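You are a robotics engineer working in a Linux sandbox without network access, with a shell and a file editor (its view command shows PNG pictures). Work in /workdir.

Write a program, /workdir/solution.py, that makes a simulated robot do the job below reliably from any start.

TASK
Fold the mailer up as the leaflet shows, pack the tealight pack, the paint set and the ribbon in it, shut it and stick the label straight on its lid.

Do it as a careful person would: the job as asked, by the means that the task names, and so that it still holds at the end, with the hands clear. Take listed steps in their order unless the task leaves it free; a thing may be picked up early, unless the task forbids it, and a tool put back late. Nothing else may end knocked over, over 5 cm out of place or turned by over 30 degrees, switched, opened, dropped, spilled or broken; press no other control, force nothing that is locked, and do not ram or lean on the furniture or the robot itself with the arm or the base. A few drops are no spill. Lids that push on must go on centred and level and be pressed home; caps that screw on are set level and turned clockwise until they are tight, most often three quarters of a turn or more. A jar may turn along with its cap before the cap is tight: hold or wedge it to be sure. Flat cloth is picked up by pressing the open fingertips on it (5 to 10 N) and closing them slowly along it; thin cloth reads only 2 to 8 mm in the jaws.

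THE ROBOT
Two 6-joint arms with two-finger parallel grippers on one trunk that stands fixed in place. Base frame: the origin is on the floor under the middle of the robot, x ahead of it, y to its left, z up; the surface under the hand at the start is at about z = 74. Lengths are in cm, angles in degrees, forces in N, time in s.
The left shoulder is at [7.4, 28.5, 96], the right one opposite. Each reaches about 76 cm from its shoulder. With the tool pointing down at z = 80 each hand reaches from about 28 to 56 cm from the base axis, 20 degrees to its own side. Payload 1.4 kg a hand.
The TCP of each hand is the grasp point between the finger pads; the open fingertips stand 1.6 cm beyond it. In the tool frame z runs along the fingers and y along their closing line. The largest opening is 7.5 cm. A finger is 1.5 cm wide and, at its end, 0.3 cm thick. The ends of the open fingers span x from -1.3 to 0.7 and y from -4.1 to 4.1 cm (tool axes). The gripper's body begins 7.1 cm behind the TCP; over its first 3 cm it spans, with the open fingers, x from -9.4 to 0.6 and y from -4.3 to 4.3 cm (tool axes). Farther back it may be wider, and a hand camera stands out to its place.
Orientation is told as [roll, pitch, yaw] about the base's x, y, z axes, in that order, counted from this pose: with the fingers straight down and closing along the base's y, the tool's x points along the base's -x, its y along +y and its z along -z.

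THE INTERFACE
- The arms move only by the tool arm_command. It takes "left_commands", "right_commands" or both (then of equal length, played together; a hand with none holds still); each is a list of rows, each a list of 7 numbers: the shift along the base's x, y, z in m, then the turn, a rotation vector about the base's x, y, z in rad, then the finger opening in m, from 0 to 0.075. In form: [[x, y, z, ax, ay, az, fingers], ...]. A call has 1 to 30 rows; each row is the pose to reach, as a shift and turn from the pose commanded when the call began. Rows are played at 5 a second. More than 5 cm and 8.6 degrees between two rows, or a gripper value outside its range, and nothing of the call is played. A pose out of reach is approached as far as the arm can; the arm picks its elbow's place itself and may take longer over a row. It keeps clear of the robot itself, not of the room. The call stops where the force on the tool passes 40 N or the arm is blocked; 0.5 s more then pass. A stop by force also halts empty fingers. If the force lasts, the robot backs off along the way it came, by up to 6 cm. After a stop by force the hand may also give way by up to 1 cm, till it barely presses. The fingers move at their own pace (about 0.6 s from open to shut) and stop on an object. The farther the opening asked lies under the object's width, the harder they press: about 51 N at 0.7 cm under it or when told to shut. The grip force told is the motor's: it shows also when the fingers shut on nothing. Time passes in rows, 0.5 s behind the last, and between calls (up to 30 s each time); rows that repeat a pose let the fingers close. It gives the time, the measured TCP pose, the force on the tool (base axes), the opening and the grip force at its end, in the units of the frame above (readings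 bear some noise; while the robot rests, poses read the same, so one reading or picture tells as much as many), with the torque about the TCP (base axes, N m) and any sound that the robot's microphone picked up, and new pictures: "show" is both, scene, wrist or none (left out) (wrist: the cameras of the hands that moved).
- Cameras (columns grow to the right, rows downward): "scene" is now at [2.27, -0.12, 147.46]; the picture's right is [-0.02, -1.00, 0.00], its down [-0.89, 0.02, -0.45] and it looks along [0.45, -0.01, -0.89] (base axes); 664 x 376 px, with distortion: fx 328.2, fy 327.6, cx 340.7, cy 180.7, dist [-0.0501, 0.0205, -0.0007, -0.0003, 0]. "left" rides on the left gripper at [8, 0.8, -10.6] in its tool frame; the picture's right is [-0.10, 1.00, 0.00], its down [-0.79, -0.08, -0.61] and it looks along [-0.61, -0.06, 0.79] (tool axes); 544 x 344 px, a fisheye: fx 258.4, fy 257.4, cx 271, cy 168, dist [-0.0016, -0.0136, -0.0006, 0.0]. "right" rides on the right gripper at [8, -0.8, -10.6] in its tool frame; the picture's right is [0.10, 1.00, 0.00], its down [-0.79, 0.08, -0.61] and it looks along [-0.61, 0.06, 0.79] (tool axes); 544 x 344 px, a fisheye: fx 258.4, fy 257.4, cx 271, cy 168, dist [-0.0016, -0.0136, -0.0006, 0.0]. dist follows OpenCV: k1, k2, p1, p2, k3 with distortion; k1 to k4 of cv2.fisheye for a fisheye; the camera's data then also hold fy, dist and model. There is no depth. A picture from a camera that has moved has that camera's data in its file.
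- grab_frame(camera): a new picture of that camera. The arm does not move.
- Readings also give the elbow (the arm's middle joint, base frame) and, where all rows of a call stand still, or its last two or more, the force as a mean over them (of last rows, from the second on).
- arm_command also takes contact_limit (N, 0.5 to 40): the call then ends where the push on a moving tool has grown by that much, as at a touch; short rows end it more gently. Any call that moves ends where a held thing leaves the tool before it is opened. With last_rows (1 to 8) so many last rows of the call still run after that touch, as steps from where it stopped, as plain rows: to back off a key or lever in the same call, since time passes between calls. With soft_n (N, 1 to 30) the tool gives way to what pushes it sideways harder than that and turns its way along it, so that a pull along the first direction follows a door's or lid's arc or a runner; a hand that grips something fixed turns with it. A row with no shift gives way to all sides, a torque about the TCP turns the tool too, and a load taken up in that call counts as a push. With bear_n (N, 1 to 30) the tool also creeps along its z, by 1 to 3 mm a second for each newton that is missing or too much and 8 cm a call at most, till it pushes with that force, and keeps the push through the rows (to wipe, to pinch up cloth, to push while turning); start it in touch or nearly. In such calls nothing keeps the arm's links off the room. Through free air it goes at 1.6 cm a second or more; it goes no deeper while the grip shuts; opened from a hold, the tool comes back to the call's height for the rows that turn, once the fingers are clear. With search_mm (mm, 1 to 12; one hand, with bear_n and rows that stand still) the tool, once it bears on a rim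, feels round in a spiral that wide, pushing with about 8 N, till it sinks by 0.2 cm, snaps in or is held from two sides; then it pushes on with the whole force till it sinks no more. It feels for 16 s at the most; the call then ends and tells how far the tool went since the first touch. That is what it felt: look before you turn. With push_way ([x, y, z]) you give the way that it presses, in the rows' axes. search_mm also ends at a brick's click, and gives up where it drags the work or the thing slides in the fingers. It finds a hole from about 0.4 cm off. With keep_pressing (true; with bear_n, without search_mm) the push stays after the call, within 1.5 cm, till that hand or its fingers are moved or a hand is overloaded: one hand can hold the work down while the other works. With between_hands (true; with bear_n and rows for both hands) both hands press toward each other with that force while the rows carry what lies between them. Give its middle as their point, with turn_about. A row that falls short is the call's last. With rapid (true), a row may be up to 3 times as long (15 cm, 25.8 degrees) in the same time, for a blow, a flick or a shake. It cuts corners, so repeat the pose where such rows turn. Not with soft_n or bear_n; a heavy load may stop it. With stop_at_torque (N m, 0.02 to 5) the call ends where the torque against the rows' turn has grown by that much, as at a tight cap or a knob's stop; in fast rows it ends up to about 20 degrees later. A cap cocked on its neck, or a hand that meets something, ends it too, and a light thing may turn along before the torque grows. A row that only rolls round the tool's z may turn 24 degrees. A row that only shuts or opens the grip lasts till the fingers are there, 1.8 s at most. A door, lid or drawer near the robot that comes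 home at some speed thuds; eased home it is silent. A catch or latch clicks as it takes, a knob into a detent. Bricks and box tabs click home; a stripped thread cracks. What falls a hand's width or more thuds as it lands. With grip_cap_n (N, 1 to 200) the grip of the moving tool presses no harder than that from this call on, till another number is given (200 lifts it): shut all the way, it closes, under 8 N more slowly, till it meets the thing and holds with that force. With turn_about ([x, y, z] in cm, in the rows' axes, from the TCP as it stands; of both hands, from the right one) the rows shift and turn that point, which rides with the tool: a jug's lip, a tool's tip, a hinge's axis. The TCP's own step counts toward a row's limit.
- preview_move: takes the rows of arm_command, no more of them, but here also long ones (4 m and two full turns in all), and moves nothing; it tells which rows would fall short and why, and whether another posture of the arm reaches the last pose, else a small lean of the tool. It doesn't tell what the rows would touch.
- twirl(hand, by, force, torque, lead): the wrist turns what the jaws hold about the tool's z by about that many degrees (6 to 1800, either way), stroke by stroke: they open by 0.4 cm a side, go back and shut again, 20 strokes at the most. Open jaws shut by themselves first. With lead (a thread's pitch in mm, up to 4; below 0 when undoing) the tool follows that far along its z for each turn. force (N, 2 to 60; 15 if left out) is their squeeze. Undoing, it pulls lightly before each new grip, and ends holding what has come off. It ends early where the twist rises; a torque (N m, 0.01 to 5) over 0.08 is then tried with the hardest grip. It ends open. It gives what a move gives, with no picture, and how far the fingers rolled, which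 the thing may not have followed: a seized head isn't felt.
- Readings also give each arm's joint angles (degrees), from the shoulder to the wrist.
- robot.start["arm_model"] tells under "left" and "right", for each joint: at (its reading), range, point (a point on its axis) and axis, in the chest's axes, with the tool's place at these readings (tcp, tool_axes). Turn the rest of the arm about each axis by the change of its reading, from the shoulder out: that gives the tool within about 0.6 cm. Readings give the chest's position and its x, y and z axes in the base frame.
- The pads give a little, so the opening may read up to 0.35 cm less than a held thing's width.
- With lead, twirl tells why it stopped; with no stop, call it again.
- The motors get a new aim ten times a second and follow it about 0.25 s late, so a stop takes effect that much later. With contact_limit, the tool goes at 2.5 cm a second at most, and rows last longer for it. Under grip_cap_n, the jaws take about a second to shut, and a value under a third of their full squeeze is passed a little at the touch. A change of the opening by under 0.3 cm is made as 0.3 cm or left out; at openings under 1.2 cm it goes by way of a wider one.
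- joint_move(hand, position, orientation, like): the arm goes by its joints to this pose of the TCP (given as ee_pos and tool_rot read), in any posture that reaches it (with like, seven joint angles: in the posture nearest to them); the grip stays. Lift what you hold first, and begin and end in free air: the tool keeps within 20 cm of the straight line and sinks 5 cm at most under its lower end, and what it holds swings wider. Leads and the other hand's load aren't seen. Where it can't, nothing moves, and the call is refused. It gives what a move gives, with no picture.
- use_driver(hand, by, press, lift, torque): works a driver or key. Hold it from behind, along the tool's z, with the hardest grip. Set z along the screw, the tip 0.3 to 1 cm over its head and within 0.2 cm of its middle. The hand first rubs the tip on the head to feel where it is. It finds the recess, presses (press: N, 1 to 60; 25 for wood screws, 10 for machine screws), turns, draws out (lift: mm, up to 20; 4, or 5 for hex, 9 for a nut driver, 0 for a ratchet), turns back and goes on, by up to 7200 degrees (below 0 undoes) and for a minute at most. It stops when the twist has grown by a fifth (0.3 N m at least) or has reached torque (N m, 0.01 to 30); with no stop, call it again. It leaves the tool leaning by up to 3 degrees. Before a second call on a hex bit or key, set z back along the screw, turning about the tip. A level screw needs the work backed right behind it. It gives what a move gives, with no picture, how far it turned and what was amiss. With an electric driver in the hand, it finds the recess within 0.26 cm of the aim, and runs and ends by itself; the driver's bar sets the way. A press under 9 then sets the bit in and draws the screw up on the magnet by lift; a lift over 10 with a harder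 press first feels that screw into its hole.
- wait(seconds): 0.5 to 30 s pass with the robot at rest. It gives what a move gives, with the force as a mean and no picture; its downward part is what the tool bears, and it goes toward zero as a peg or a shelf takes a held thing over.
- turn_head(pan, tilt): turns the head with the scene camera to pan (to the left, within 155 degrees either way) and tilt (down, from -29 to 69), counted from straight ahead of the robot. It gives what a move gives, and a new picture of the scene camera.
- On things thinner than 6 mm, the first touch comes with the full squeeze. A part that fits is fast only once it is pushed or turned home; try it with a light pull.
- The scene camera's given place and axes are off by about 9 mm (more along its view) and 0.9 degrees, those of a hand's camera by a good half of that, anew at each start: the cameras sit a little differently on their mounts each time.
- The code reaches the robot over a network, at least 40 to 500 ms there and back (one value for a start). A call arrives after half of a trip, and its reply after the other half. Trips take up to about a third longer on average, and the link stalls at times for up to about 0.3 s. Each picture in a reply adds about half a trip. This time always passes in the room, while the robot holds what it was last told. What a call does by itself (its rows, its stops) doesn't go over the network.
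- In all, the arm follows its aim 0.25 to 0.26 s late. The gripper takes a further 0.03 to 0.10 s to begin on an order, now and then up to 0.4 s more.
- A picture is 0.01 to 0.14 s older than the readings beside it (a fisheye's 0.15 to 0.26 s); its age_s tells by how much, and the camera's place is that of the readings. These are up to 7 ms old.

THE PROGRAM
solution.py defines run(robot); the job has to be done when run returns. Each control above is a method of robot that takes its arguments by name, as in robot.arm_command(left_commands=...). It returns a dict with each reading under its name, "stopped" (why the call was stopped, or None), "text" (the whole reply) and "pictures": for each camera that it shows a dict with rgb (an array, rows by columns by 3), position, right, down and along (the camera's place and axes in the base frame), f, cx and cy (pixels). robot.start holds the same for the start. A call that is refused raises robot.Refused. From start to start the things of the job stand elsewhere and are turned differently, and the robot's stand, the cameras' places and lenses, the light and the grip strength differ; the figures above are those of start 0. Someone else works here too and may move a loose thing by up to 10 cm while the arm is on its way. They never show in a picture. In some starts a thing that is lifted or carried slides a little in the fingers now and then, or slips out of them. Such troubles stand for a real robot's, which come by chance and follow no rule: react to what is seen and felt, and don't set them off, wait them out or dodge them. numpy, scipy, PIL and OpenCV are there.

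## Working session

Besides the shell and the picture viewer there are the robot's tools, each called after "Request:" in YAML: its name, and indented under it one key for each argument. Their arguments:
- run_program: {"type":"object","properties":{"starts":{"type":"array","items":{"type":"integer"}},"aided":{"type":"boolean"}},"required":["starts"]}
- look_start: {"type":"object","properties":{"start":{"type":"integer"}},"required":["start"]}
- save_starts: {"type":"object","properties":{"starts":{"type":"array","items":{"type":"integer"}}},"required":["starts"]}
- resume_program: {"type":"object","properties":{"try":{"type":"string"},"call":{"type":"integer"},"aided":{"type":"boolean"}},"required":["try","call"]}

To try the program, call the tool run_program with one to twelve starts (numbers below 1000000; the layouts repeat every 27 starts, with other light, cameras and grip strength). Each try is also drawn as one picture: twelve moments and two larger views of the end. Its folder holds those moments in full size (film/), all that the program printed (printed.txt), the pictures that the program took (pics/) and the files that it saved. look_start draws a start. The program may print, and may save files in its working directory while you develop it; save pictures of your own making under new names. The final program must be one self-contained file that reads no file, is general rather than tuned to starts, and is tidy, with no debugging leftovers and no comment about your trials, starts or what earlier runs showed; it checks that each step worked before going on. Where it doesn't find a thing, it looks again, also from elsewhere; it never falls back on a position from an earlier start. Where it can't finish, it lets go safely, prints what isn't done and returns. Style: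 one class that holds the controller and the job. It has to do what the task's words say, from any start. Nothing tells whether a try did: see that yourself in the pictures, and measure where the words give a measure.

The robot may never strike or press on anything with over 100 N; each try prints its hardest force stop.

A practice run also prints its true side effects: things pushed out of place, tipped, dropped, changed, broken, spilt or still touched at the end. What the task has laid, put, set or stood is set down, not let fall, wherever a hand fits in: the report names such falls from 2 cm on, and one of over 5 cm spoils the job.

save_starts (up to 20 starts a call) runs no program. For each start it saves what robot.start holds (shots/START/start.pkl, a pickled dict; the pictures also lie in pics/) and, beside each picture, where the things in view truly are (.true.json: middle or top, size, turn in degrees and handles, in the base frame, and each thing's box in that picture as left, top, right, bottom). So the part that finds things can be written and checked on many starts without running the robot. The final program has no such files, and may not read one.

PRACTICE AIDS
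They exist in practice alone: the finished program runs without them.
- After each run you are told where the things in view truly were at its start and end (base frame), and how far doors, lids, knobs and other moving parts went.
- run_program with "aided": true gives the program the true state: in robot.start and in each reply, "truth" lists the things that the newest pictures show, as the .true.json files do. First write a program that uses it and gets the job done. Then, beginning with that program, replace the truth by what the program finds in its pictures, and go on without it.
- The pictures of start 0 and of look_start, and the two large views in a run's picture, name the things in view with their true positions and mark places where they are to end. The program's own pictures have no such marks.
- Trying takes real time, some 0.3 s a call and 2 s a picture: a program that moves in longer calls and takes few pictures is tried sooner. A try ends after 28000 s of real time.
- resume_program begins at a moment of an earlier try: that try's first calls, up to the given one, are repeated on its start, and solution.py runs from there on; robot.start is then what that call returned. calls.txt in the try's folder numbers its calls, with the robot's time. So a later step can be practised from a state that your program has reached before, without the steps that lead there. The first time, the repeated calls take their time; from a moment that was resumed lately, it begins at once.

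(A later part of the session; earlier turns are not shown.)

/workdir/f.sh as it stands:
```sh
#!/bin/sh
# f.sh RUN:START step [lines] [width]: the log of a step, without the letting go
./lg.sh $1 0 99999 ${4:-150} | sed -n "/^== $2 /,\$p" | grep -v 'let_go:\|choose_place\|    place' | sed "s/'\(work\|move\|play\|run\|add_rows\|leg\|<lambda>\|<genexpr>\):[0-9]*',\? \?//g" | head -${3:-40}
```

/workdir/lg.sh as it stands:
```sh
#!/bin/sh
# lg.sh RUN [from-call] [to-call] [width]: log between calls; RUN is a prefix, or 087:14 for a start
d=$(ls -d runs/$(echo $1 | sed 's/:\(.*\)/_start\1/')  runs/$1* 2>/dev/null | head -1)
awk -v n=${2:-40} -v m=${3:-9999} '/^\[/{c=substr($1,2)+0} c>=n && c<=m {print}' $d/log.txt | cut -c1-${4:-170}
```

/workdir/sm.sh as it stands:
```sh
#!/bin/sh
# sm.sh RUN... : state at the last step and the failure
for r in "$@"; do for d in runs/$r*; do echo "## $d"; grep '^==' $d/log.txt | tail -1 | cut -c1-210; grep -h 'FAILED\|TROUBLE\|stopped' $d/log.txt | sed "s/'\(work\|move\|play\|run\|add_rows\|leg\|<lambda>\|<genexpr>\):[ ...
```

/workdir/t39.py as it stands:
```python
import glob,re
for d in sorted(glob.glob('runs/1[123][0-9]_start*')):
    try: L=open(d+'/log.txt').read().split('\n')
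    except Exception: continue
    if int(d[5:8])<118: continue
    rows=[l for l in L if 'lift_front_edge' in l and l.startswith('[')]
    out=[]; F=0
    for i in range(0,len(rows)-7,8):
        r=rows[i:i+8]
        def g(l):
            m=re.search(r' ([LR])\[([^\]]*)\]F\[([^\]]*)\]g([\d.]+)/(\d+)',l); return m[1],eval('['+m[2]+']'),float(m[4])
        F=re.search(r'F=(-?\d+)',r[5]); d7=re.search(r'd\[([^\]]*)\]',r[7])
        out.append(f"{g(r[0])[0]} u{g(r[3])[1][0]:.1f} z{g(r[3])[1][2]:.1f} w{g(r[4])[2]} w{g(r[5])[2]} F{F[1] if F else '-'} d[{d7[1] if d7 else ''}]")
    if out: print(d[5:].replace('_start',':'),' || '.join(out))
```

```bash
cd /workdir; ./sm.sh 144; sed -i "s/runs\/1\[123\]\[0-9\]_start/runs\/14[0-9]_start/" t39.py; python t39.py | grep '^144'; for s in 196 178 187 208 197; do echo "## $s"; ./f.sh 144:$s front 200 130 | grep 'drag_blank\|TROUBLE' | head -14; done
```

```text
## runs/144_start178
== rfe call 199 t=292 cpu=9 [37.8  -1.09 -0.82] F=61
## runs/144_start187
== rfe call 295 t=320 cpu=10 [37.61  2.68 -0.58] F=63
## runs/144_start196
== rfe call 230 t=210 cpu=10 [37.78 -1.27 -0.18] F=61
## runs/144_start197
== rfe call 154 t=193 cpu=8 [37.83 -1.16  1.48] F=61
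## runs/144_start202
== rfe call 127 t=142 cpu=8 [42.06  1.92 -6.43] F=60
## runs/144_start208
== rfe call 172 t=218 cpu=9 [37.85  0.91  0.49] F=62
144:178 L u-9.5 z-0.0 w6.2 w6.1 F20 d[-0.9,0.2,-0] || L u-9.5 z0.2 w7.0 w5.8 F- d[-0.1,-0.1,-0]
144:187 R u-9.4 z-0.1 w6.1 w3.4 F- d[-1.8,-0.6,-1] || R u-9.6 z-0.3 w6.3 w6.2 F20 d[-1.0,-0.2,-0] || R u-9.3 z0.0 w6.8 w6.7 F- d[-0.2,-0.0,0]
144:196 R u-9.2 z0.2 w5.9 w2.9 F- d[-1.0,-0.1,-0] || R u-9.2 z0.2 w5.8 w5.7 F20 d[-0.1,-0.0,0]
144:197 L u-9.5 z-0.2 w6.4 w6.2 F19 d[-0.2,-0.1,-0]
144:202 L u-9.1 z-0.3 w6.6 w6.5 F22 d[-0.2,-0.1,1]
144:208 L u-9.1 z-0.2 w6.2 w6.0 F19 d[-0.2,-0.0,0]
## 196
[73] drag_blank:995   | d[0.0,-0.0,0] R[1.0,0.4,8.4]F[0,0,0]g7.5/0 PV2:right : row 1, 2 (row 1:  the robot's body
[76] drag_blank:996   | d[0.0,-0.0,-0] R[0.9,0.4,2.2]F[0,0,1]g7.5/0
[78] drag_blank:997   | d[0.0,-0.0,-0] R[0.7,0.3,0.5]F[-2,-2,8]g7.5/0
[80] drag_blank:1004   | d[1.2,0.2,-0] R[2.8,0.6,0.7]F[-4,-1,11]g7.5/0
[83] drag_blank:1004   | d[2.5,0.0,0] R[5.2,1.0,0.7]F[-5,0,8]g7.5/0
[86] drag_blank:1004   | d[1.7,-0.3,0] R[5.4,0.4,0.7]F[-4,0,6]g7.5/0
[89] drag_blank:1009   | d[0.1,-0.2,0] R[3.7,0.3,8.6]F[0,1,-1]g7.5/0
[91] drag_blank:1010   | d[0.1,-0.2,0] R[3.8,-27.9,17.2]F[1,0,1]g0.0/42
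[134] drag_blank:995   | d[-0.0,-0.0,0] R[1.1,0.4,8.8]F[0,-1,0]g7.5/0 PV1:right : row 1, 2 (row 1:  the robot's body
[137] drag_blank:996   | d[-0.0,-0.0,-0] R[1.3,0.6,2.4]F[0,0,1]g7.5/0
[139] drag_blank:997   | d[-0.0,-0.0,-0] R[0.9,0.3,0.5]F[0,-1,6]g7.5/0
[141] drag_blank:1004   | d[-0.0,-0.0,-0] R[1.2,0.1,0.6]F[-3,0,8]g7.5/0
[144] drag_blank:1009   | d[-0.0,-0.1,-0] R[1.3,0.1,8.5]F[0,0,0]g7.5/0
[146] drag_blank:1010   | d[-0.0,-0.1,-0] R[4.8,-27.9,17.2]F[0,1,1]g0.0/39
## 178
[73] drag_blank:995   | d[0.0,0.0,0] L[0.8,-0.5,8.5]F[0,1,1]g7.5/0 PV2:right : row 1, 2 (row 1:  the robot's body
[76] drag_blank:996   | d[-0.0,0.0,0] L[0.8,-0.5,2.1]F[0,0,1]g7.5/0
[78] drag_blank:997   | d[-0.0,-0.1,0] L[0.7,-0.4,0.5]F[0,0,7]g7.5/0
[80] drag_blank:1004   | d[1.5,-0.2,0] L[3.2,-0.7,0.7]F[-4,0,9]g7.5/0
[83] drag_blank:1004   | d[1.9,-0.0,-0] L[4.6,-0.5,0.7]F[-4,-1,7]g7.5/0
[86] drag_blank:1004   | d[0.8,0.2,-0] L[3.8,-0.0,0.7]F[-3,0,5]g7.5/0
[89] drag_blank:1009   | d[0.1,-0.0,0] L[3.0,-0.1,8.6]F[1,0,-1]g7.5/0
[91] drag_blank:1010   | d[0.1,-0.0,0] L[2.6,28.2,17.0]F[1,-1,-2]g0.0/40
## 187
[73] drag_blank:995   | d[-0.0,-0.0,0] R[0.7,0.4,8.4]F[-1,-2,0]g7.5/0 PV2:right : row 1, 2 (row 1:  the robot's body
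[76] drag_blank:996   | d[-0.0,-0.0,-0] R[0.8,0.5,2.0]F[0,0,0]g7.5/0
[78] drag_blank:997   | d[-0.0,-0.0,-0] R[0.8,0.4,0.5]F[0,0,8]g7.5/0
[80] drag_blank:1004   | d[1.5,-0.1,0] R[3.3,0.2,0.7]F[-3,1,4]g7.5/0
[83] drag_blank:1004   | d[1.8,-0.3,1] R[5.2,-0.0,0.7]F[-4,0,5]g7.5/0
[86] drag_blank:1004   | d[1.1,-0.5,1] R[7.3,-0.6,0.7]F[-4,1,5]g7.5/0
[89] drag_blank:1009   | d[-0.0,0.0,0] R[5.9,-0.3,8.5]F[0,0,0]g7.5/0
[91] drag_blank:1010   | d[-0.0,0.0,0] R[3.4,-27.9,17.0]F[0,-1,0]g0.0/46
[94] drag_blank:995   | d[-0.0,0.0,0] R[1.0,0.6,8.7]F[-1,0,0]g7.5/0
[97] drag_blank:996   | d[-0.0,0.0,0] R[0.9,0.5,2.1]F[0,0,0]g7.5/0
[99] drag_blank:997   | d[-0.0,0.0,0] R[0.9,0.4,0.5]F[0,0,10]g7.5/0
[101] drag_blank:1004   | d[-0.0,0.0,0] R[1.3,0.1,0.7]F[-6,-1,8]g7.5/0
[104] drag_blank:1004   | d[0.8,-0.2,1] R[4.1,-0.1,0.7]F[-4,0,5]g7.5/0
[107] drag_blank:1004   | d[0.5,-0.2,1] R[4.9,-0.2,0.7]F[-4,2,7]g7.5/0
## 208
[73] drag_blank:995   | d[0.0,-0.0,-0] L[0.8,-0.7,8.6]F[0,2,1]g7.5/0 PV2:right : row 1, 2 (row 1:  the robot's body
[76] drag_blank:996   | d[-0.0,-0.0,-0] L[0.7,-0.6,2.1]F[0,1,1]g7.5/0
[78] drag_blank:997   | d[-0.0,-0.0,-0] L[0.8,-0.5,0.6]F[0,0,9]g7.5/0
[80] drag_blank:1004   | d[1.0,0.9,-1] L[3.4,0.8,0.8]F[-1,-2,3]g7.5/0
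[83] drag_blank:1004   | d[1.4,1.7,-1] L[5.3,2.3,0.8]F[-2,-2,5]g7.5/0
[86] drag_blank:1004   | d[1.3,2.0,-0] L[6.5,3.9,0.7]F[-1,-2,3]g7.5/0
[89] drag_blank:1009   | d[-0.0,0.0,0] L[4.3,2.5,8.6]F[0,0,-1]g7.5/0
[91] drag_blank:1010   | d[-0.0,0.0,0] L[7.1,26.9,17.1]F[2,0,0]g0.0/45
[94] drag_blank:995   | d[0.0,-0.0,0] L[0.7,-0.5,8.6]F[-2,1,0]g7.5/0
[97] drag_blank:996   | d[-0.0,-0.0,0] L[0.7,-0.5,2.1]F[-1,0,-1]g7.5/0
[99] drag_blank:997   | d[-0.0,-0.0,0] L[0.8,-0.3,0.6]F[-1,0,6]g7.5/0
[101] drag_blank:1004   | d[0.7,0.8,0] L[2.6,0.9,0.7]F[0,-2,2]g7.5/0
[104] drag_blank:1004   | d[0.7,1.0,-0] L[3.3,1.7,0.7]F[0,-2,3]g7.5/0
[107] drag_blank:1009   | d[-0.0,0.1,0] L[2.3,0.9,8.6]F[0,-1,0]g7.5/0
## 197
[73] drag_blank:995   | d[0.0,-0.0,0] R[0.8,0.5,8.5]F[0,0,1]g7.5/0 PV2:right : row 1, 2 (row 1:  the robot's body
[76] drag_blank:996   | d[0.0,-0.0,-0] R[0.7,0.4,2.1]F[0,-1,1]g7.5/0
[78] drag_blank:997   | d[0.0,-0.0,-0] R[0.8,0.3,0.5]F[-1,-1,7]g7.5/0
[80] drag_blank:1004   | d[1.6,-0.2,1] R[3.1,-0.4,0.7]F[-3,0,6]g7.5/0
[83] drag_blank:1004   | d[3.1,-0.8,1] R[5.3,-1.5,0.7]F[-4,0,7]g7.5/0
[86] drag_blank:1004   | d[2.2,-0.8,0] R[5.0,-1.8,0.8]F[-4,1,5]g7.5/0
[89] drag_blank:1009   | d[0.1,-0.0,-0] R[2.7,-0.7,8.6]F[0,-1,-1]g7.5/0
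[91] drag_blank:1010   | d[0.1,-0.0,-0] R[-5.0,-27.6,17.0]F[1,0,0]g0.0/44
```

```bash
cd /workdir; for s in 178 187 196; do echo "## $s"; ./f.sh 144:$s front 200 170 | grep -v 'drag_blank' | sed -n '2,60p' | grep -v 'fit 2 moved.*{} '; done
```

```text
## 178
    fit 2 moved [-0.   -0.   -0.02] err [-0.   -0.   -0.01] {'front': 0} 290 0
[96] fold_front:1165   | d[0.1,-0.1,0] L[2.5,28.1,17.0]F[1,1,0]g0.0/41 R[-8.4,-26.8,17.0]F[2,-1,0]g0.0/42
[98] lift_front_edge:1067   | d[0.1,-0.1,0] L[-8.8,3.6,7.2]F[0,0,0]g7.5/0
    fit 2 moved [-0.01 -0.02  0.04] err [-0.06  0.07  0.03] {'front': 0} 217 1
[101] lift_front_edge:1068   | d[0.1,-0.1,-0] L[-8.8,3.7,1.6]F[0,0,1]g7.5/0
[109] lift_front_edge:1072   | d[0.1,-0.1,-0] L[-9.3,4.0,0.1]F[4,2,21]g7.4/0 PV1:left : row 1 (row 1:  the robot's body
[111] lift_front_edge:1073   | d[0.1,-0.1,-0] L[-9.5,4.1,-0.0]F[-1,-1,24]g7.0/0
[113] lift_front_edge:1075   | d[-0.0,-0.1,-0] L[-9.4,4.1,-0.0]F[-1,1,24]g6.2/10
[115] lift_front_edge:1077  F=20 | d[-0.0,-0.1,-0] L[-8.5,4.0,1.1]F[-2,-1,22]g6.1/12
[117] lift_front_edge:1077  F=2 | d[-0.0,-0.1,-0] L[-6.9,4.0,0.9]F[0,0,19]g3.1/0
[119] lift_front_edge:1082  F=4 | d[-0.9,0.2,-0] L[-6.8,4.3,0.5]F[0,1,3]g0.0/20
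[121] lift_front_edge:1083   | d[-1.0,0.2,-0] L[-7.6,3.5,7.3]F[0,-1,-1]g7.5/0
    fit 2 moved [-1.14  0.28  0.04] err [-0.1   0.05  0.08] {'front': 4} 236 0
[124] fold_front:1168   | d[0.1,-0.1,-0] L[3.7,27.9,17.2]F[1,0,0]g0.0/39
    fit 2 moved [ 0.02  0.01 -0.03] err [-0.08  0.06  0.04] {'front': 3} 290 0
[137] fold_front:1165   | d[0.1,-0.1,-0] L[3.6,27.8,17.1]F[2,1,1]g0.0/42 R[-7.5,-27.0,17.1]F[1,-1,1]g0.0/38 PV2:left : row 1, 2 (row 1:  the robot's body
[139] lift_front_edge:1067   | d[0.1,-0.1,-0] R[-8.9,-3.5,6.8]F[1,0,1]g7.5/0
    fit 2 moved [0.   0.01 0.06] err [-0.08  0.07  0.11] {'front': 4} 208 0
[142] lift_front_edge:1068   | d[0.1,-0.1,-0] R[-8.9,-3.5,1.5]F[1,0,0]g7.5/0
[152] lift_front_edge:1072   | d[0.1,-0.1,-0] R[-9.5,-4.0,0.2]F[4,-2,24]g7.4/0 PV1:right : row 1 (row 1:  the robot's body
[154] lift_front_edge:1073   | d[0.1,-0.1,-0] R[-9.7,-4.1,-0.1]F[1,-1,24]g7.0/0
[156] lift_front_edge:1075   | d[-0.1,-0.1,-0] R[-9.8,-4.1,-0.1]F[-2,-2,25]g5.8/14
[158] lift_front_edge:1077  F=21 | d[-0.1,-0.1,-0] R[-8.8,-3.8,1.2]F[-4,-1,25]g5.8/14
[160] lift_front_edge:1077  F=32 | d[-0.1,-0.1,-0] R[-8.4,-3.7,1.8]F[-4,0,24]g5.8/13
[162] lift_front_edge:1077  F=49 | d[-0.1,-0.1,-0] R[-7.6,-3.7,2.5]F[-4,-1,24]g5.8/14
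[164] lift_front_edge:1082  F=24 | d[-0.1,-0.1,-0] R[-8.1,-3.6,3.2]F[-2,0,11]g7.4/0
[166] lift_front_edge:1083   | d[-0.1,-0.1,-0] R[-7.9,-3.4,7.2]F[2,1,-1]g7.5/0
    fit 2 moved [-0.14 -0.    0.  ] err [-0.02  0.07  0.11] {'front': 23} 223 0
[170] bend_front:1115   | d[0.0,-0.1,-0] R[-8.0,-4.2,2.5]F[-1,0,0]g5.4/0 PV1:right : row 15, 16, 17, 18, 19, 20, 21 (row 15:  the robot's
[172] bend_front:1117  F=44 | d[1.8,0.6,-1] R[-7.3,-3.8,3.5]F[-1,-2,2]g0.4/13
[174] bend_front:1120  F=115 | d[1.7,0.7,-0] R[-1.9,-3.7,4.6]F[3,1,12]g0.2/55
[176] bend_front:1121  F=87 | d[1.4,0.9,-0] R[-4.3,-3.4,5.0]F[0,-2,3]g0.2/55
[179] bend_front:1124   | d[0.1,0.0,-0] tilt2 R[-5.6,-3.9,5.6]F[-1,-1,1]g0.2/55
[181] bend_front:1124  B=2 | d[0.2,0.3,1] tilt2 R[-5.4,-3.7,5.7]F[2,1,-1]g0.2/55
[189] bend_front:1124  B=0 | d[0.2,0.1,1] R[-5.4,-4.1,4.9]F[-1,0,8]g0.2/55
[192] bend_front:1125  F=64 | d[-0.4,-0.4,-1] R[-8.2,-4.4,4.5]F[0,0,2]g0.2/55
[194] release_front:1152  F=61 | d[-0.3,-0.5,-1] R[-8.0,-4.5,4.6]F[0,0,0]g3.2/0
[196] release_front:1153   | d[-0.3,-0.5,-1] R[-9.6,-4.6,12.3]F[0,0,-1]g3.2/0
[198] fold_front:1168   | d[-0.3,-0.5,-1] R[-3.8,-28.0,16.6]F[-1,0,0]g0.0/42
    fit 2 moved [-0.36 -0.39 -1.24] err [-0.09  0.12 -0.02] {'front': 61} 234 1
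== rfe call 199 t=292 cpu=9 [37.8  -1.09 -0.82] F=61
## 187
    fit 2 moved [0.01 0.   0.01] err [0.01 0.01 0.01] {'front': 0} 283 0
[120] fold_front:1165   | d[0.0,-0.0,0] L[-6.3,27.5,17.1]F[1,0,1]g0.0/46 R[1.1,-28.2,17.0]F[-1,0,0]g0.0/40 PV1:left : row 1, 2 (row 1:  the robot's body
[122] lift_front_edge:1067   | d[0.0,-0.0,0] R[-8.7,-3.5,7.1]F[0,0,1]g7.4/0
    fit 2 moved [-0.02  0.03 -0.01] err [-0.05  0.05 -0.17] {'front': 0} 210 0
[125] lift_front_edge:1068   | d[0.0,-0.1,0] R[-8.8,-3.6,1.5]F[-1,0,1]g7.4/0
[134] lift_front_edge:1072   | d[0.0,-0.1,0] R[-9.2,-3.8,0.1]F[5,-1,20]g7.4/0
[136] lift_front_edge:1073   | d[0.0,-0.1,0] R[-9.4,-3.9,-0.1]F[1,0,24]g7.0/0
[138] lift_front_edge:1075   | d[-0.1,-0.1,0] R[-9.5,-3.9,-0.2]F[-1,1,24]g6.1/15
[140] lift_front_edge:1077   | d[-0.2,-0.1,0] R[-7.7,-4.0,0.7]F[-1,2,20]g3.4/0
[142] lift_front_edge:1082   | d[-1.8,-0.6,-1] R[-7.8,-4.2,0.6]F[0,0,6]g0.0/0
[144] lift_front_edge:1083   | d[-1.8,-0.6,-1] R[-8.0,-3.6,6.3]F[0,0,-1]g7.5/0
    fit 2 moved [-1.7  -0.45 -1.25] err [ 0.05  0.11 -0.29] {'front': 0} 225 0
[147] fold_front:1168   | d[-0.1,-0.1,0] R[4.0,-27.7,17.3]F[1,0,-1]g0.0/44
    fit 2 moved [-0.   -0.03 -0.05] err [ 0.05  0.07 -0.34] {'front': 0} 289 0
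[181] fold_front:1165   | d[0.0,-0.0,0] L[-6.6,27.3,17.0]F[0,0,0]g0.0/46 R[2.0,-28.0,17.3]F[0,1,0]g0.0/45 PV1:left : row 1, 2 (row 1:  the robot's body
[183] lift_front_edge:1067   | d[0.0,-0.0,0] R[-9.0,-3.8,7.1]F[-1,-1,0]g7.4/0
    fit 2 moved [-0.02  0.01 -0.05] err [-0.03  0.03 -0.4 ] {'front': 2} 207 0
[186] lift_front_edge:1068   | d[0.0,-0.0,0] R[-8.7,-3.2,2.0]F[1,0,0]g7.4/0
[195] lift_front_edge:1072   | d[0.0,-0.0,0] R[-9.4,-4.1,0.0]F[4,-2,24]g7.4/0
[197] lift_front_edge:1073   | d[-0.2,-0.0,-0] R[-9.6,-4.3,-0.3]F[0,2,25]g6.8/1
[199] lift_front_edge:1075   | d[-0.3,-0.0,-0] R[-9.6,-4.3,-0.3]F[0,0,25]g6.3/12
[201] lift_front_edge:1077  F=20 | d[-0.3,-0.0,-0] R[-8.6,-4.0,1.2]F[-4,0,25]g6.2/10
[203] lift_front_edge:1077  F=3 | d[-0.2,-0.0,0] R[-6.8,-4.0,0.8]F[1,2,20]g2.1/0
[205] lift_front_edge:1082   | d[-1.0,-0.2,-0] R[-6.8,-4.2,0.6]F[3,0,5]g0.0/23
[207] lift_front_edge:1083   | d[-1.2,-0.2,-0] R[-7.7,-3.6,7.1]F[0,-1,-1]g7.5/0
    fit 2 moved [-1.22 -0.14 -0.62] err [-0.04  0.08 -0.45] {'front': 4} 226 0
[210] fold_front:1168   | d[0.0,-0.1,0] R[3.1,-27.9,17.1]F[1,0,1]g0.0/46
    fit 2 moved [ 0.03 -0.02 -0.01] err [-0.01  0.07 -0.46] {'front': 3} 288 0
[241] fold_front:1165   | d[0.0,-0.0,0] L[-6.8,27.2,17.0]F[2,0,1]g0.0/46 R[2.0,-28.1,17.2]F[1,0,0]g0.0/44 PV1:left : row 1, 2 (row 1:  the robot's body
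[243] lift_front_edge:1067   | d[0.0,-0.0,0] R[-8.7,-3.6,7.2]F[0,0,0]g7.4/0
    fit 2 moved [ 0.    0.01 -0.03] err [-0.02  0.04 -0.18] {'front': 3} 212 0
[246] lift_front_edge:1068   | d[0.0,-0.0,0] R[-8.7,-3.5,1.7]F[1,0,1]g7.4/0
[249] lift_front_edge:1072   | d[0.0,-0.0,0] R[-9.3,-4.1,0.0]F[5,-1,22]g7.4/0
[251] lift_front_edge:1073   | d[-0.3,-0.0,0] R[-9.5,-4.3,-0.3]F[0,0,24]g6.8/0
[253] lift_front_edge:1075   | d[-0.3,-0.0,0] R[-9.5,-4.3,-0.3]F[0,0,24]g6.7/11
[255] lift_front_edge:1077  F=23 | d[-0.3,-0.0,0] R[-8.5,-4.1,1.2]F[-4,0,25]g6.5/9
[257] lift_front_edge:1077  F=36 | d[-0.2,-0.0,0] R[-8.2,-4.0,1.8]F[-3,1,22]g5.9/18
[259] lift_front_edge:1077  F=56 | d[-0.2,-0.0,0] R[-7.2,-3.9,2.5]F[-3,0,24]g5.9/16
[261] lift_front_edge:1082  F=28 | d[-0.2,-0.0,0] R[-7.6,-3.7,3.4]F[1,1,12]g7.4/0
[263] lift_front_edge:1083   | d[-0.1,-0.0,0] R[-7.8,-3.4,7.3]F[1,0,0]g7.5/0
    fit 2 moved [-0.09 -0.   -0.03] err [-0.    0.03 -0.21] {'front': 28} 220 0
[266] bend_front:1115   | d[0.0,-0.0,0] R[-8.2,-4.1,2.6]F[1,0,0]g5.4/0
[268] bend_front:1117  F=53 | d[0.5,0.1,-0] R[-7.5,-3.7,3.5]F[0,1,1]g0.3/8
[270] bend_front:1120  F=118 | d[0.4,0.1,-0] R[-3.4,-3.8,3.6]F[0,-1,7]g0.2/60
[272] bend_front:1121  F=89 | d[0.4,0.1,0] R[-5.3,-3.6,4.3]F[1,1,0]g0.2/60
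[275] bend_front:1124  F=87 | d[-0.1,-0.1,1] tilt2 R[-5.6,-3.9,4.8]F[-1,0,-1]g0.2/60
[277] bend_front:1124  B=2 | d[0.5,0.0,-1] tilt2 R[-5.1,-3.8,5.0]F[1,0,0]g0.2/60
[285] bend_front:1124  F=89 B=0 | d[-0.1,-0.2,0] R[-5.8,-4.1,4.1]F[-2,0,7]g0.2/60
[288] bend_front:1125  F=64 | d[-0.2,-0.3,-0] R[-7.6,-4.1,3.8]F[-2,-2,2]g0.2/60
[290] release_front:1152   | d[-0.2,-0.3,-0] R[-7.4,-4.0,3.9]F[0,-1,1]g3.1/0
## 196
    fit 2 moved [ 0.    0.01 -0.02] err [-0.    0.01 -0.01] {'front': 0} 286 1
[96] fold_front:1165   | d[0.1,-0.0,0] L[-9.4,26.4,17.0]F[1,-1,0]g0.0/41 R[3.7,-28.0,17.0]F[-1,0,0]g0.0/42
[98] lift_front_edge:1067   | d[0.1,-0.0,0] R[-8.6,-3.7,7.2]F[0,0,0]g7.4/0
    fit 2 moved [-0.    0.02 -0.04] err [-0.1   0.04 -0.47] {'front': 0} 237 1
[101] lift_front_edge:1068   | d[0.1,-0.0,0] R[-8.7,-3.6,1.5]F[0,0,1]g7.4/0
[110] lift_front_edge:1072   | d[0.1,-0.0,0] R[-9.0,-3.5,0.5]F[2,-5,22]g7.3/0 PV3:right : row 1 (row 1:  the robot's body
[112] lift_front_edge:1073   | d[0.1,-0.0,0] R[-9.2,-3.7,0.2]F[3,-1,21]g7.0/0
[114] lift_front_edge:1075   | d[-0.1,-0.0,-0] R[-9.4,-3.6,0.2]F[-1,-1,20]g5.9/10
[116] lift_front_edge:1077   | d[-0.3,-0.0,-0] R[-7.6,-3.9,0.8]F[2,2,14]g2.9/0
[118] lift_front_edge:1082   | d[-0.8,-0.1,-0] R[-7.8,-4.2,0.6]F[1,1,3]g0.0/13
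[120] lift_front_edge:1083   | d[-1.0,-0.1,-0] R[-8.1,-3.4,6.6]F[0,1,0]g7.5/0
    fit 2 moved [-0.99 -0.1  -0.09] err [0.01 0.04 0.  ] {'front': 0} 233 0
[123] fold_front:1168   | d[-0.0,-0.0,-0] R[4.7,-27.7,16.9]F[0,0,0]g0.0/41
    fit 2 moved [ 0.01 -0.03 -0.08] err [ 0.02  0.02 -0.08] {'front': 0} 292 1
[151] fold_front:1165   | d[-0.0,-0.0,0] L[-8.6,27.1,17.0]F[1,-1,0]g0.0/38 R[4.6,-27.9,17.1]F[0,1,0]g0.0/38 PV1:right : row 2 (row 2:  the robot's body
[153] lift_front_edge:1067   | d[-0.0,-0.0,0] R[-8.6,-3.2,7.4]F[1,0,0]g7.4/0
    fit 2 moved [-0.01  0.02 -0.05] err [ 0.01  0.03 -0.07] {'front': -1} 245 3
[156] lift_front_edge:1068   | d[-0.0,-0.0,0] R[-8.6,-3.2,1.9]F[0,-1,1]g7.4/0
[163] lift_front_edge:1072   | d[-0.0,-0.0,0] R[-9.1,-3.7,0.4]F[2,-4,23]g7.3/0 PV3:right : row 1 (row 1:  the robot's body
[166] lift_front_edge:1073   | d[-0.0,-0.0,0] R[-9.2,-3.9,0.2]F[-2,1,18]g6.9/0 PV1:right : row 5, 6 (row 5:  the robot's body
[168] lift_front_edge:1075   | d[-0.1,-0.0,0] R[-9.4,-3.9,0.2]F[-2,0,23]g5.8/12
[170] lift_front_edge:1077  F=20 | d[-0.1,-0.0,0] R[-8.7,-3.9,1.3]F[-2,2,21]g5.7/16
[172] lift_front_edge:1077  F=32 | d[-0.1,-0.0,0] R[-8.1,-3.8,1.9]F[-4,1,23]g5.7/16
[174] lift_front_edge:1077  F=53 | d[-0.1,-0.0,0] R[-7.2,-3.8,2.6]F[-4,0,23]g5.7/16
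[176] lift_front_edge:1082  F=26 | d[-0.1,-0.0,0] R[-7.5,-3.7,3.4]F[2,1,11]g7.4/0
[178] lift_front_edge:1083   | d[-0.1,-0.0,0] R[-7.9,-3.4,7.0]F[0,0,0]g7.5/0
    fit 2 moved [-0.1   0.03 -0.  ] err [ 0.01  0.06 -0.07] {'front': 25} 216 1
[183] bend_front:1115  F=9 B=-2 | d[1.9,-0.1,1] tilt2 R[-7.6,-3.6,3.1]F[-1,-1,2]g5.3/0 PV2:right : row 11, 12, 13, 14, 15, 16 (row 11:  the robot's bod
[185] bend_front:1117  F=18 B=0 | d[2.7,-0.5,1] R[-8.0,-4.2,2.6]F[-1,0,-1]g0.0/42
[187] release_front:1152  F=14 | d[2.1,-0.6,-1] R[-7.5,-4.0,3.2]F[0,0,1]g3.2/0
[189] release_front:1153  F=19 | d[2.1,-0.6,-1] R[-8.9,-3.9,12.9]F[0,0,0]g3.2/0
[191] fold_front:1168   | d[2.1,-0.6,-1] R[4.9,-27.9,17.1]F[0,-1,-1]g0.0/44
    fit 2 moved [ 2.03 -0.48 -1.11] err [-0.07  0.07 -0.07] {'front': 19} 284 1
[198] fold_front:1165   | d[0.1,-0.1,0] L[-9.9,26.6,16.8]F[-1,0,-1]g0.0/38 R[4.3,-28.0,17.0]F[0,1,-1]g0.0/43
[202] bend_front:1115   | d[0.1,0.0,0] R[-7.8,-4.0,2.4]F[0,0,1]g5.4/0 PV2:right : row 21, 22 (row 21:  the robot's body
[205] bend_front:1117  F=45 | d[0.8,-0.4,0] R[-7.5,-4.0,3.1]F[-1,0,2]g0.3/13 PV1:right : row 1, 2, 3, 4, 5, 6, 7, 8, 9, 10 (row 1:  the robot
[207] bend_front:1120  F=118 | d[0.8,-0.4,-0] R[-2.9,-3.9,3.6]F[0,0,8]g0.3/13
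[209] bend_front:1121  F=88 | d[0.7,-0.3,0] R[-5.1,-3.7,4.3]F[1,1,1]g0.3/13
[212] bend_front:1124   | d[0.1,-0.1,0] tilt2 R[-5.4,-3.8,4.8]F[-1,0,-1]g0.3/13
[214] bend_front:1124  F=86 B=2 | d[0.7,-0.5,-1] tilt2 R[-5.1,-4.0,4.9]F[-2,-1,0]g0.3/12
[220] bend_front:1124  F=88 B=0 | d[-0.1,-0.2,0] R[-5.7,-4.1,4.1]F[0,0,7]g0.3/12
[223] bend_front:1125  F=63 | d[-0.1,-0.1,0] R[-7.6,-3.9,3.8]F[0,0,3]g0.3/12
[225] release_front:1152  F=61 | d[-0.1,-0.1,0] R[-7.4,-3.8,3.9]F[0,0,1]g3.2/0
[227] release_front:1153   | d[-0.1,-0.1,0] R[-9.3,-4.1,12.5]F[0,1,-1]g3.2/0
[229] fold_front:1168   | d[-0.1,-0.1,0] R[-3.1,-28.0,16.6]F[0,0,0]g0.0/43
    fit 2 moved [-0.15 -0.07 -0.08] err [-0.03  0.02 -0.44] {'front': 61} 240 0
== rfe call 230 t=210 cpu=10 [37.78 -1.27 -0.18] F=61
```

```bash
cd /workdir; cat t45.py | head -40; sed -n 1420,1895p job.py | grep -n "label" | head -60
```

```text
from t42 import *
import os
j=Job(R()); rows=[]
np.set_printoptions(suppress=True,linewidth=200,precision=2)
def stats(cam,m):
    r,g,b=j.channels(cam); wood=j.card_colours(cam)[1]>0
    w=np.log(r/b); p=np.percentile(w[wood],70)
    return [p,*np.percentile(w[m],[50,90]),*np.percentile(w[m]-p,[50,90]),np.percentile(w[wood]-p,30),*np.percentile(np.log(r/g)[m],[50,90]),np.percentile(g[m],30)/np.median(g[wood])]
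H,F,L=[],[],[]
for p in pickle.load(open('st/hang.pkl','rb')):
    cam=cam_of(p); r,g,b=j.channels(cam); wood=j.card_colours(cam)[1]>0
    c=j.project(cam,np.array([42,7,94.])).astype(int); s=np.s_[max(c[1]-30,0):c[1]+30,c[0]-45:c[0]+45]
    w=np.log(r/b)[s]; ww=np.median(np.log(r/b)[wood]); gr=np.log(r/g)[s]; gw=np.median(np.log(r/g)[wood])
    m=np.uint8((w<ww-0.22)&(g[s]>0.45*np.median(g[wood]))&(gr<gw-0.05))
    n,lab,st,_=cv2.connectedComponentsWithStats(m); k=lab[25:40,35:55]; k=np.bincount(k[k>0]).argmax(); m=cv2.erode(np.uint8(lab==k),np.ones((3,3)))>0
    M=np.zeros(g.shape,bool); M[s]=m; H.append(stats(cam,M))
    d=os.path.dirname(p); ps=sorted(glob.glob(d+'/*.png'),key=lambda p:int(os.path.basename(p).split('_')[0])); i=ps.index(p)
    for q,out,level in ((ps[i-1],F,FEEDER),(ps[-1],L,LID_TOP)):
        cam=cam_of(q)
        if level==LID_TOP:
            pl,x,y=j.plan_view(cam,j.card_colours(cam)[0],6.6); pl=cv2.erode(cv2.morphologyEx(np.uint8(pl>0.5),cv2.MORPH_CLOSE,np.ones((21,21))),np.ones((15,15)))
            if not pl.any(): continue
            j.box=np.array([x[pl>0].mean(),y[pl>0].mean(),0])
        else: j.box=np.array([0,0,0.])
        f=j.find_thing(cam,'label',level)
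        if not f: print('none',q); continue
        M=np.zeros(cam.rgb.shape[:2],np.uint8); cv2.fillConvexPoly(M,np.int32(j.project(cam,j.corners('label',-0.5)[0]*[1,1,0]@f.rot.T+f.centre)),1)
        out.append(stats(cam,M>0)+[f.score])
print('p70 w50 w90 dw50 dw90 wood30 gr50 gr90 bright score')
for A in (H,F,L): print(len(A)); print(np.percentile(A,[0,10,50,90,100],axis=0))
262:    # ---------------------------------------------------------------- the label
264:    def peel_label(self):
265:        """Pinches the corner that stands out of the feeder and peels the label off; gives its slip, or None."""
266:        found, corner = self.seek("left", "label", FEEDER), np.array([-2.4, 3.1, 0])
273:            return waypoint([-1.1 - 1.3 * cos(angle), corner[1], 1.3 * sin(angle)], label_grip(angle), step=0.7,
276:        near = waypoint(corner + [-6, 2, 5], label_grip(30), 2.4)
279:            last, found = found, self.find_thing(self.look("left"), "label", FEEDER, found.centre)
285:        pinches = [waypoint(corner, label_grip(dip), 2.4) for dip in range(12, 31, 3)]
305:        go([waypoint(corner + [1, 0, 8], label_grip(65), step=0.7), waypoint(corner + [-3, -6, 12], label_grip(65))])
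306:        return self.label_slip()
316:    def lay_label(self):
317:        """Lays the label down from its far edge on, and holds it there with the right hand to let go of its corner."""
319:            return waypoint([3.3 - 5.4 * cos(angle), 3.1, LID_TOP + 5.4 * sin(angle) + height], label_grip(dip), **more)
321:        slip = self.slip = self.peel_label() if self.slip is None else self.label_slip()
323:            raise RuntimeError("the label isn't in the fingers")
340:        self.work("left", [*(beside(loose, [-far, 0.4 * far, 0.15 * far], step=0.7, rot=label_grip(dip + more))
342:                           beside(loose, [-4, 4, 8], rot=label_grip(55))])
351:    def label_on_lid(self):
354:        return self.find_thing(self.look(), "label", LID_TOP)
356:    def stick_label(self):
357:        """Lays the label on the lid, unless it is there, and presses all of it on."""
358:        if self.slip is not None or not self.label_on_lid():
359:            self.lay_label()
363:        found = self.label_on_lid()
365:            raise RuntimeError("the label isn't straight on the lid")
367:    def label_slip(self):
368:        """Lets the label hang before the scene camera; gives how it has slid and turned in the fingers, or None.
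370:        The turn is read from the free side edge, which a twist of the label doesn't affect, less what it sags.
372:        self.move(left=waypoint([42, 10, TABLE + 22], label_grip(100), free=True), rest=3)
377:        fit = self.fit_thing(camera, "label", self.thing_mask(camera, "label", 0.6), centre, rot, ways,
415:                ("stick the label on", self.stick_label, [])]
466:            print("The mailer is folded, packed, shut and labelled.")
```

```bash
cd /workdir; sed -n 1425,1700p job.py
```

```text
                    clear_of_trunk = (goal["tip"] - 28 * goal["rot"][:, 2])[0] > 21.6
                    if clear_of_trunk and self.margin("right", goal, beside(goal, 5 * UP)) > 0.7:
                        options.append((abs(back - 26) / 2 + abs(side) - cos(yaw - ahead), goal))
        return min(options, key=lambda option: option[0])[1] if options else None

    def pull_nearer(self, name, found):
        """Hooks the fingertips over the far edge of a thing that can't be taken where it lies, and draws it nearer."""
        away = (found.centre - self.arms["right"].points[0]) * [1, 1, 0]
        away /= np.linalg.norm(away)
        behind = found.centre + away * (2.6 + (self.corners(name)[0] @ found.rot.T @ away).max())
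        hook = waypoint(behind + 0.3 * UP, rpy(0, -52, atan(away[1], away[0])), 3, step=1)
        far = next((far for far in range(12) if self.grasp(name, found.centre - far * away, found.yaw)), None)
        if far is None or self.margin("right", hook) < -1:
            raise RuntimeError(f"the {name} is out of reach")
        self.move(right=beside(hook, 3 * UP, free=True, step=3), rest=2)
        self.move(right=[hook, beside(hook, -(far + 3.5) * away, push=-2 * away - 2 * UP, step=0.7)], rest=3)
        self.move(right=[beside(hook, -(far + 2) * away), beside(hook, 5 * UP - (far + 2) * away)])

    def pick(self, name, found):
        """Takes a thing; gives how it lies in the tool and the tool's lean, or None if that failed."""
        for _ in range(4):
            goal = self.grasp(name, found.centre, found.yaw)
            if not goal:
                return None
            self.move(rest=2, right=beside(goal, 5 * UP, free=True, step=3.5))
            self.settle("right")
            last, found = found, self.find_thing(self.look("right"), name, BOARD, found.centre)
            if not found:
                return None
            if np.linalg.norm(found.centre - last.centre) < 1.5:
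                break
        goal = self.grasp(name, found.centre, found.yaw) or goal
        self.move(right=[beside(goal, 2.5 * UP, step=2), goal])
        for _ in range(2):
            if self.reply["right_wrist_force"][2] > 9:
                goal = beside(goal, 0.25 * UP)
                self.move(right=goal)
        self.move(right=dict(grip=0), rest=5, grip_cap_n=12)
        self.taken_from = goal
        self.move(right=beside(goal, 5 * UP, grip=0, step=2), rest=4)
        if not self.holds(name):
            return None
        centre = goal["rot"].T @ (found.centre - goal["tip"]) * [1, 0, 1]
        return SimpleNamespace(centre=centre, rot=rpy(0, -goal["back"], 0).T, back=goal["back"])

    def holds(self, name):
        return abs(self.width("right") - SIZES[name][1]) < 0.6 and self.reply["right_grip_force"] > 2

    def filling(self):
        """The area of what lies in the mailer, as far as the scene camera sees it."""
        self.place_tray()
        self.locate("lid")
        camera, (u, v) = self.look(), np.mgrid[-3:5:0.25, -8:8:0.25]
        red, green, _ = self.channels(camera)
        pixels = self.project(camera, self.at(np.stack([u, v, np.full_like(u, 2.2)], -1), self.box))
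        return self.sample((red < 1.22 * green) | (red > 2.1 * green), pixels).sum() / 16

    def put(self, name, held):
        """Carries the thing in over the side wall and sets it down on the base, feeling for a way past the walls."""
        v, tilt = PLACES[name]
        rot = lean("right", 0, tilt, np.clip(held.back, 22, 34))
        gate = waypoint([-1, -23, 10], lean("right", 0, 0, 26))
        corners = (np.vstack(self.corners(name)) @ held.rot.T + held.centre) @ rot.T
        self.move(step=3, right=backed(beside(self.aim("right"), 3 * UP), 2, free=True))
        self.approach("right", {**gate, "free": True}, "lid")
        for u in (0.8, -0.2, 1.6):
            if not self.holds(name):
                break
            down = waypoint([u - corners[:, 0].mean(), v - corners[:, 1].mean(), CARD - corners[:, 2].min()], rot)
            above = beside(down, [0, -0.3 * v, 7.5])
            self.work("right", [beside(above, [-1, 0, 1]), above], rest=2)
            self.settle("right")
            self.work("right", beside(down, 2.4 * UP, step=1.5), rest=2)
            if self.where("right")[2] < self.aim("right")["tip"][2] + 1.2:
                self.settle("right")
                self.work("right", {**down, "step": 0.8, "push": -2 * UP}, rest=2)
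                wide, self.taken_from = SIZES[name][1] + 0.6, None
                self.work("right", {**down, "grip": wide}, rest=3, grip_cap_n=200)
                self.work("right", [backed(down, 3, grip=wide), waypoint([-2.5, 0.6 * v, 10.5], rot, wide)])
                break
            self.work("right", above)
        self.work("right", gate)

    def put_back(self):
        """Sets what the right hand carries down where it was taken from."""
        goal, self.taken_from = self.taken_from, None
        if goal and self.width("right") > 1.5 and self.reply["right_grip_force"] > 2:
            self.move(right=[beside(self.aim("right"), 4 * UP, grip=0), beside(goal, 8 * UP, grip=0, free=True, step=3),
                             {**goal, "grip": 0}, {**goal, "rows": 4}, beside(goal, 6 * UP, step=2)])

    def pack(self):
        """Packs the things one by one; one that is hard to reach waits until the others are out of its way."""
        failures, waited = 0, set()
        while self.to_pack:
            name, filling = self.to_pack[0], self.filling()
            self.filled = filling if self.filled is None else self.filled
            if filling > self.filled + 7:
                self.filled, failures = filling, 0
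                self.to_pack.pop(0)
                continue
            failures += 1
            if failures > 4:
                raise RuntimeError(f"the {name} didn't get into the mailer")
            found = self.seek("right", name, BOARD, self.to_pack[1:])
            goal = self.grasp(name, found.centre, found.yaw)
            if (not goal or goal["back"] > 46 or abs(goal["side"]) > 8) and name not in waited:
                waited.add(name)
                failures = 0
                self.to_pack.append(self.to_pack.pop(0))
            elif not goal:
                self.pull_nearer(name, found)
            else:
                held = self.pick(name, found)
                if held:
                    self.put(name, held)
                self.put_back()
                self.move(right=dict(grip=7.5), grip_cap_n=200)

    # ---------------------------------------------------------------- shutting the lid

    def lid_grip(self, angle, press=0, **more):
        """The right fingers have the upright lid's edge between them."""
        return waypoint(self.folded("lid", [16.5, -7.1, 0], {"back": 90, "lid": angle}), sideways("right", 60, angle),
                        push=-press * UP, **more)

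    def fold_wing(self, hand):
        """Swings a wing round into the jaws and squeezes it flat on the lid, so that it stays at a right angle."""
        side, wing = SIDE[hand], hand + "_wing"

        def push(angle, lid, grip, radius=3.5):
            rot = turn([0, 0, side * np.interp(angle, [45, 150], [15, 0])]) @ sideways(hand, 62 - 4 * side, 5)
            return self.poke(wing, 17.3, side * (8.62 + radius), {"back": 90, "lid": lid, wing: angle}, rot,
                             np.interp(angle, [0, 90, 150, 180], [0.9, 0.6, 0.4, 0.15]), 0, grip, side)

        holder, hold = OTHER[hand], self.pinch(OTHER[hand], 90, station=2)
        clear = beside(hold, [-1.8, 0, 0], grip=5)
        self.place_tray()
        self.stand_by(*HANDS)
        self.approach(holder, beside(clear, 6 * UP, free=True), "lid")
        self.work(holder, [clear, hold], rest=3)
        if not 0.12 < self.width(holder) < 0.7:
            raise RuntimeError("the front wall can't be held")
        self.work(holder, {**hold, "push": -10 * UP})
        self.locate()
        lid, force = self.angles["lid"], np.array([-2.0, 0, 0])
        self.work(hand, [beside(push(-40, lid, 2), [0, 6 * side, 0], free=True), push(-40, lid, 2)])
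        for angle in range(21, 126, 13):
            give = np.interp(angle, [20, 50, 70, 100], [11, 13, 9, 2])
            goal = push(angle, lid / 2 + give, np.interp(angle, [25, 70, 100, 125], [3, 6.3, 6.3, 4.8]))
            self.work(hand, {**goal, "push": force})
            force = turn([0, 0, 13 * side]) @ (force + goal["tip"] - self.local(self.where(hand)))
            force *= min(1, 8 / np.linalg.norm(force))
        self.work(hand, push(180, 5, 0, 2.4), rest=3)
        path = [push(angle, -3, grip, 3.3) for angle, grip in ((125, 4.2), (100, 5.5), (60, 6))]
        self.work(hand, path + [beside(path[-1], [0, 3.5 * side, 0])])
        self.work(holder, [hold, {**clear, "rows": 4}, beside(clear, 6 * UP)])
        self.stand_by(*HANDS)
        self.angles["lid"] = 0

    def tuck_grip(self, lid, tuck, back, radius, grip=None, out=50, push=(0, 0, 0)):
        """One left finger lies on the tuck flap; without a given opening, the other lies on the lid's outside."""
        angles, rot = {"back": 90, "lid": lid, "tuck": tuck}, sideways("left", out, back)
        if grip is None:
            normal = np.array([cos(lid), 0, sin(lid)])
            span = self.folded("lid", [15, 0, 0], angles) - self.folded("tuck", [22.95 + radius, 0, -0.3], angles)
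            grip = (0.2 + span @ normal) / (rot[:, 1] @ normal)
        return {**self.poke("tuck", 22.95 + radius, 0, angles, rot, 0.3, 0, grip, 1), "push": np.array(push, float)}

    def bend_tuck(self):
        """Bends the tuck flap over in small steps, always pushing square on it; tells whether it came round."""
        behind = self.tuck_grip(6, -35, 0, 4.2, 4)
        self.work("left", [beside(behind, [0, 13, 0], free=True), behind, self.tuck_grip(6, -5, 10, 3.7, 4)])
        tuck, force = 0, 2.5
        for _ in range(25):
            ahead = tuck + 12
            back, grip = (np.interp(ahead, [10, 40, 70, 100], keys) for keys in ([15, 25, 12, -5], [4, 4, 4.6, 5]))
            push = -(force + ahead / 40) * np.array([cos(ahead + 3), 0, sin(ahead + 3)])
            goal = self.tuck_grip(6, ahead, back, 3.7, grip, push=push)
            self.work(left=beside(goal, self.lid_shift(), push=push), right=dict(push=[-push[0] / 2, 0, -6]), rest=2)
            u, _, z = (self.local(self.where("left")) - goal["rot"][:, 1] * grip / 2 - self.lid_shift()
                       - self.folded("tuck", [22.95, 0, 0], {"back": 90, "lid": 6}))
            tuck = atan(-u, z) - 2
            force += np.clip((ahead - tuck - 2) / 12, -0.6, 0.7)
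            if tuck > 98 or not 2 < np.hypot(u, z) < 5.4:
                break
        bent = tuck > 98 and 2 < np.hypot(u, z) < 5.4
        if bent:
            self.work("left", [beside(self.tuck_grip(6, tuck, -8, 3.7), self.lid_shift(), push=-press * UP, rows=4)
                               for tuck, press in ((115, 6), (130, 5), (148, 3.5))], rest=3)
            self.work("left", [self.tuck_grip(6, 115, -5, 3.8), self.tuck_grip(6, 90, 0, 3.8, 5.5)])
        loose = self.tuck_grip(6, 50, 0, 4.4, 6.5)
        self.work("left", [beside(loose, (0 if bent else 3) * UP), beside(loose, [0, 12, 3])], right=dict(push=-6 * UP))
        return bent

    def lid_shift(self):
        """How far the lid has pushed the right hand aside."""
        return (self.local(self.where("right")) - self.local(self.aim("right")["tip"])) * [1, 1, 0]

    def fold_tuck(self):
        """The right hand holds the lid by its edge while the left one bends the tuck flap."""
        self.place_tray()
        self.stand_by(*HANDS)
        for _ in range(3):
            around = self.lid_grip(np.clip(self.angles["lid"], -15, 0), grip=7)
            self.approach("right", beside(around, [0, -11, 0], free=True), "lid")
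            self.work("right", [around, self.lid_grip(3, grip=5), self.lid_grip(5)], rest=3)
            self.work("right", self.lid_grip(5, 6))
            self.angles["lid"] = 5
            self.locate()
            held = self.width("right") > 0.12 and self.local(self.where("right"))[1] > -8.1
            bent = held and any(self.bend_tuck() for _ in range(3))
            self.work("right", self.lid_grip(5, grip=5), rest=2)
            self.work("right", beside(self.lid_grip(5, grip=5), [0, -9, 0]))
            if bent:
                self.angles["tuck"] = 78
                return
        raise RuntimeError("the tuck flap can't be bent")

    def shut_lid(self):
        """Keeps the tuck flap bent under while the lid swings down behind the front wall, then presses it home."""
        def swing(lid, tuck, grip=None, back=0):
            back += lid - np.interp(lid, [6, 45], [16, 30])
            push = np.interp(lid, [20, 50], [-0.8, 0]), 0, np.interp(lid, [20, 60], [-3.4, -2.4])
            return self.tuck_grip(lid, tuck, back, 3.6, grip, np.interp(lid, [6, 45], [50, 35]), push)

        def press(lid, back, grip, force):
            rot = sideways("left", 35, back)
            return self.poke("lid", 19.93, 0, {"back": 90, "lid": lid}, rot, 0.2, force, grip, -1)

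        start = max(self.lid_angle() + 3, 6)
        if start < 65:
            over = beside(swing(start, 50, 6.5, 10), 0.2 * UP)
            self.approach("left", beside(over, [0, 13, 0], free=True))
            self.work("left", [over, {**swing(start, 88, 5, 5), "push": -UP},
                               *({**swing(start, tuck, back=2), "push": -2 * UP} for tuck in (110, 128))], rest=2)
            for lid, tuck in ((25, 130), (45, 132), (55, 132), (65, 132), (75, 128)):
                if lid > start and self.drive("left", swing(lid, tuck), 0.4) > 1.3:
                    self.work("left", [beside(goal, 0) for goal in (swing(start, 120), swing(start, 88, 5, 5), over)]
                              + [beside(over, [0, 13, 0])])
                    for hand in HANDS[:2 * (lid < 50)]:
                        self.fold_wing(hand)
                    raise RuntimeError("something is in the lid's way")
        else:
            self.approach("left", backed(press(70, 12, 3.7, 0), 8, free=True))
        self.work("left", [{**press(*keys), "rows": 4} for keys in (
            (76, 12, 3.7, 3), (80, 5, 7.5, 4), (87, 3, 7.5, 6), (90, 3, 7.5, 8))], rest=4)
        for force in (12, 16, 20, None):
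            home = self.where("left")[2] < self.aim("left")["tip"][2] + 0.4
            if home or not force:
                break
            self.work("left", {**press(90, 3, 7.5, force), "rows": 4}, rest=4)
        self.work("left", [press(90, 3, 7.5, 0), backed(press(90, 3, 7.5, 0), 12)])
        self.angles["lid"] = 90
        if self.lid_angle() < 90 or not home:
            raise RuntimeError("the lid doesn't stay shut")

    # ---------------------------------------------------------------- the label

    def peel_label(self):
        """Pinches the corner that stands out of the feeder and peels the label off; gives its slip, or None."""
        found, corner = self.seek("left", "label", FEEDER), np.array([-2.4, 3.1, 0])

        def go(path, **more):
            self.move(frame=lambda hand: np.r_[found.centre[:2], found.yaw], **more,
                      left=[{**goal, "tip": goal["tip"] + (found.centre[2] - TABLE) * UP} for goal in path])

        def peel(angle, force):
            return waypoint([-1.1 - 1.3 * cos(angle), corner[1], 1.3 * sin(angle)], label_grip(angle), step=0.7,
                            push=[-1, 0, force * sin(angle)])

        near = waypoint(corner + [-6, 2, 5], label_grip(30), 2.4)
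        for _ in range(3):
            go([{**near, "free": True}], step=3.5, rest=2)
            last, found = found, self.find_thing(self.look("left"), "label", FEEDER, found.centre)
            if not found:
                return None
```

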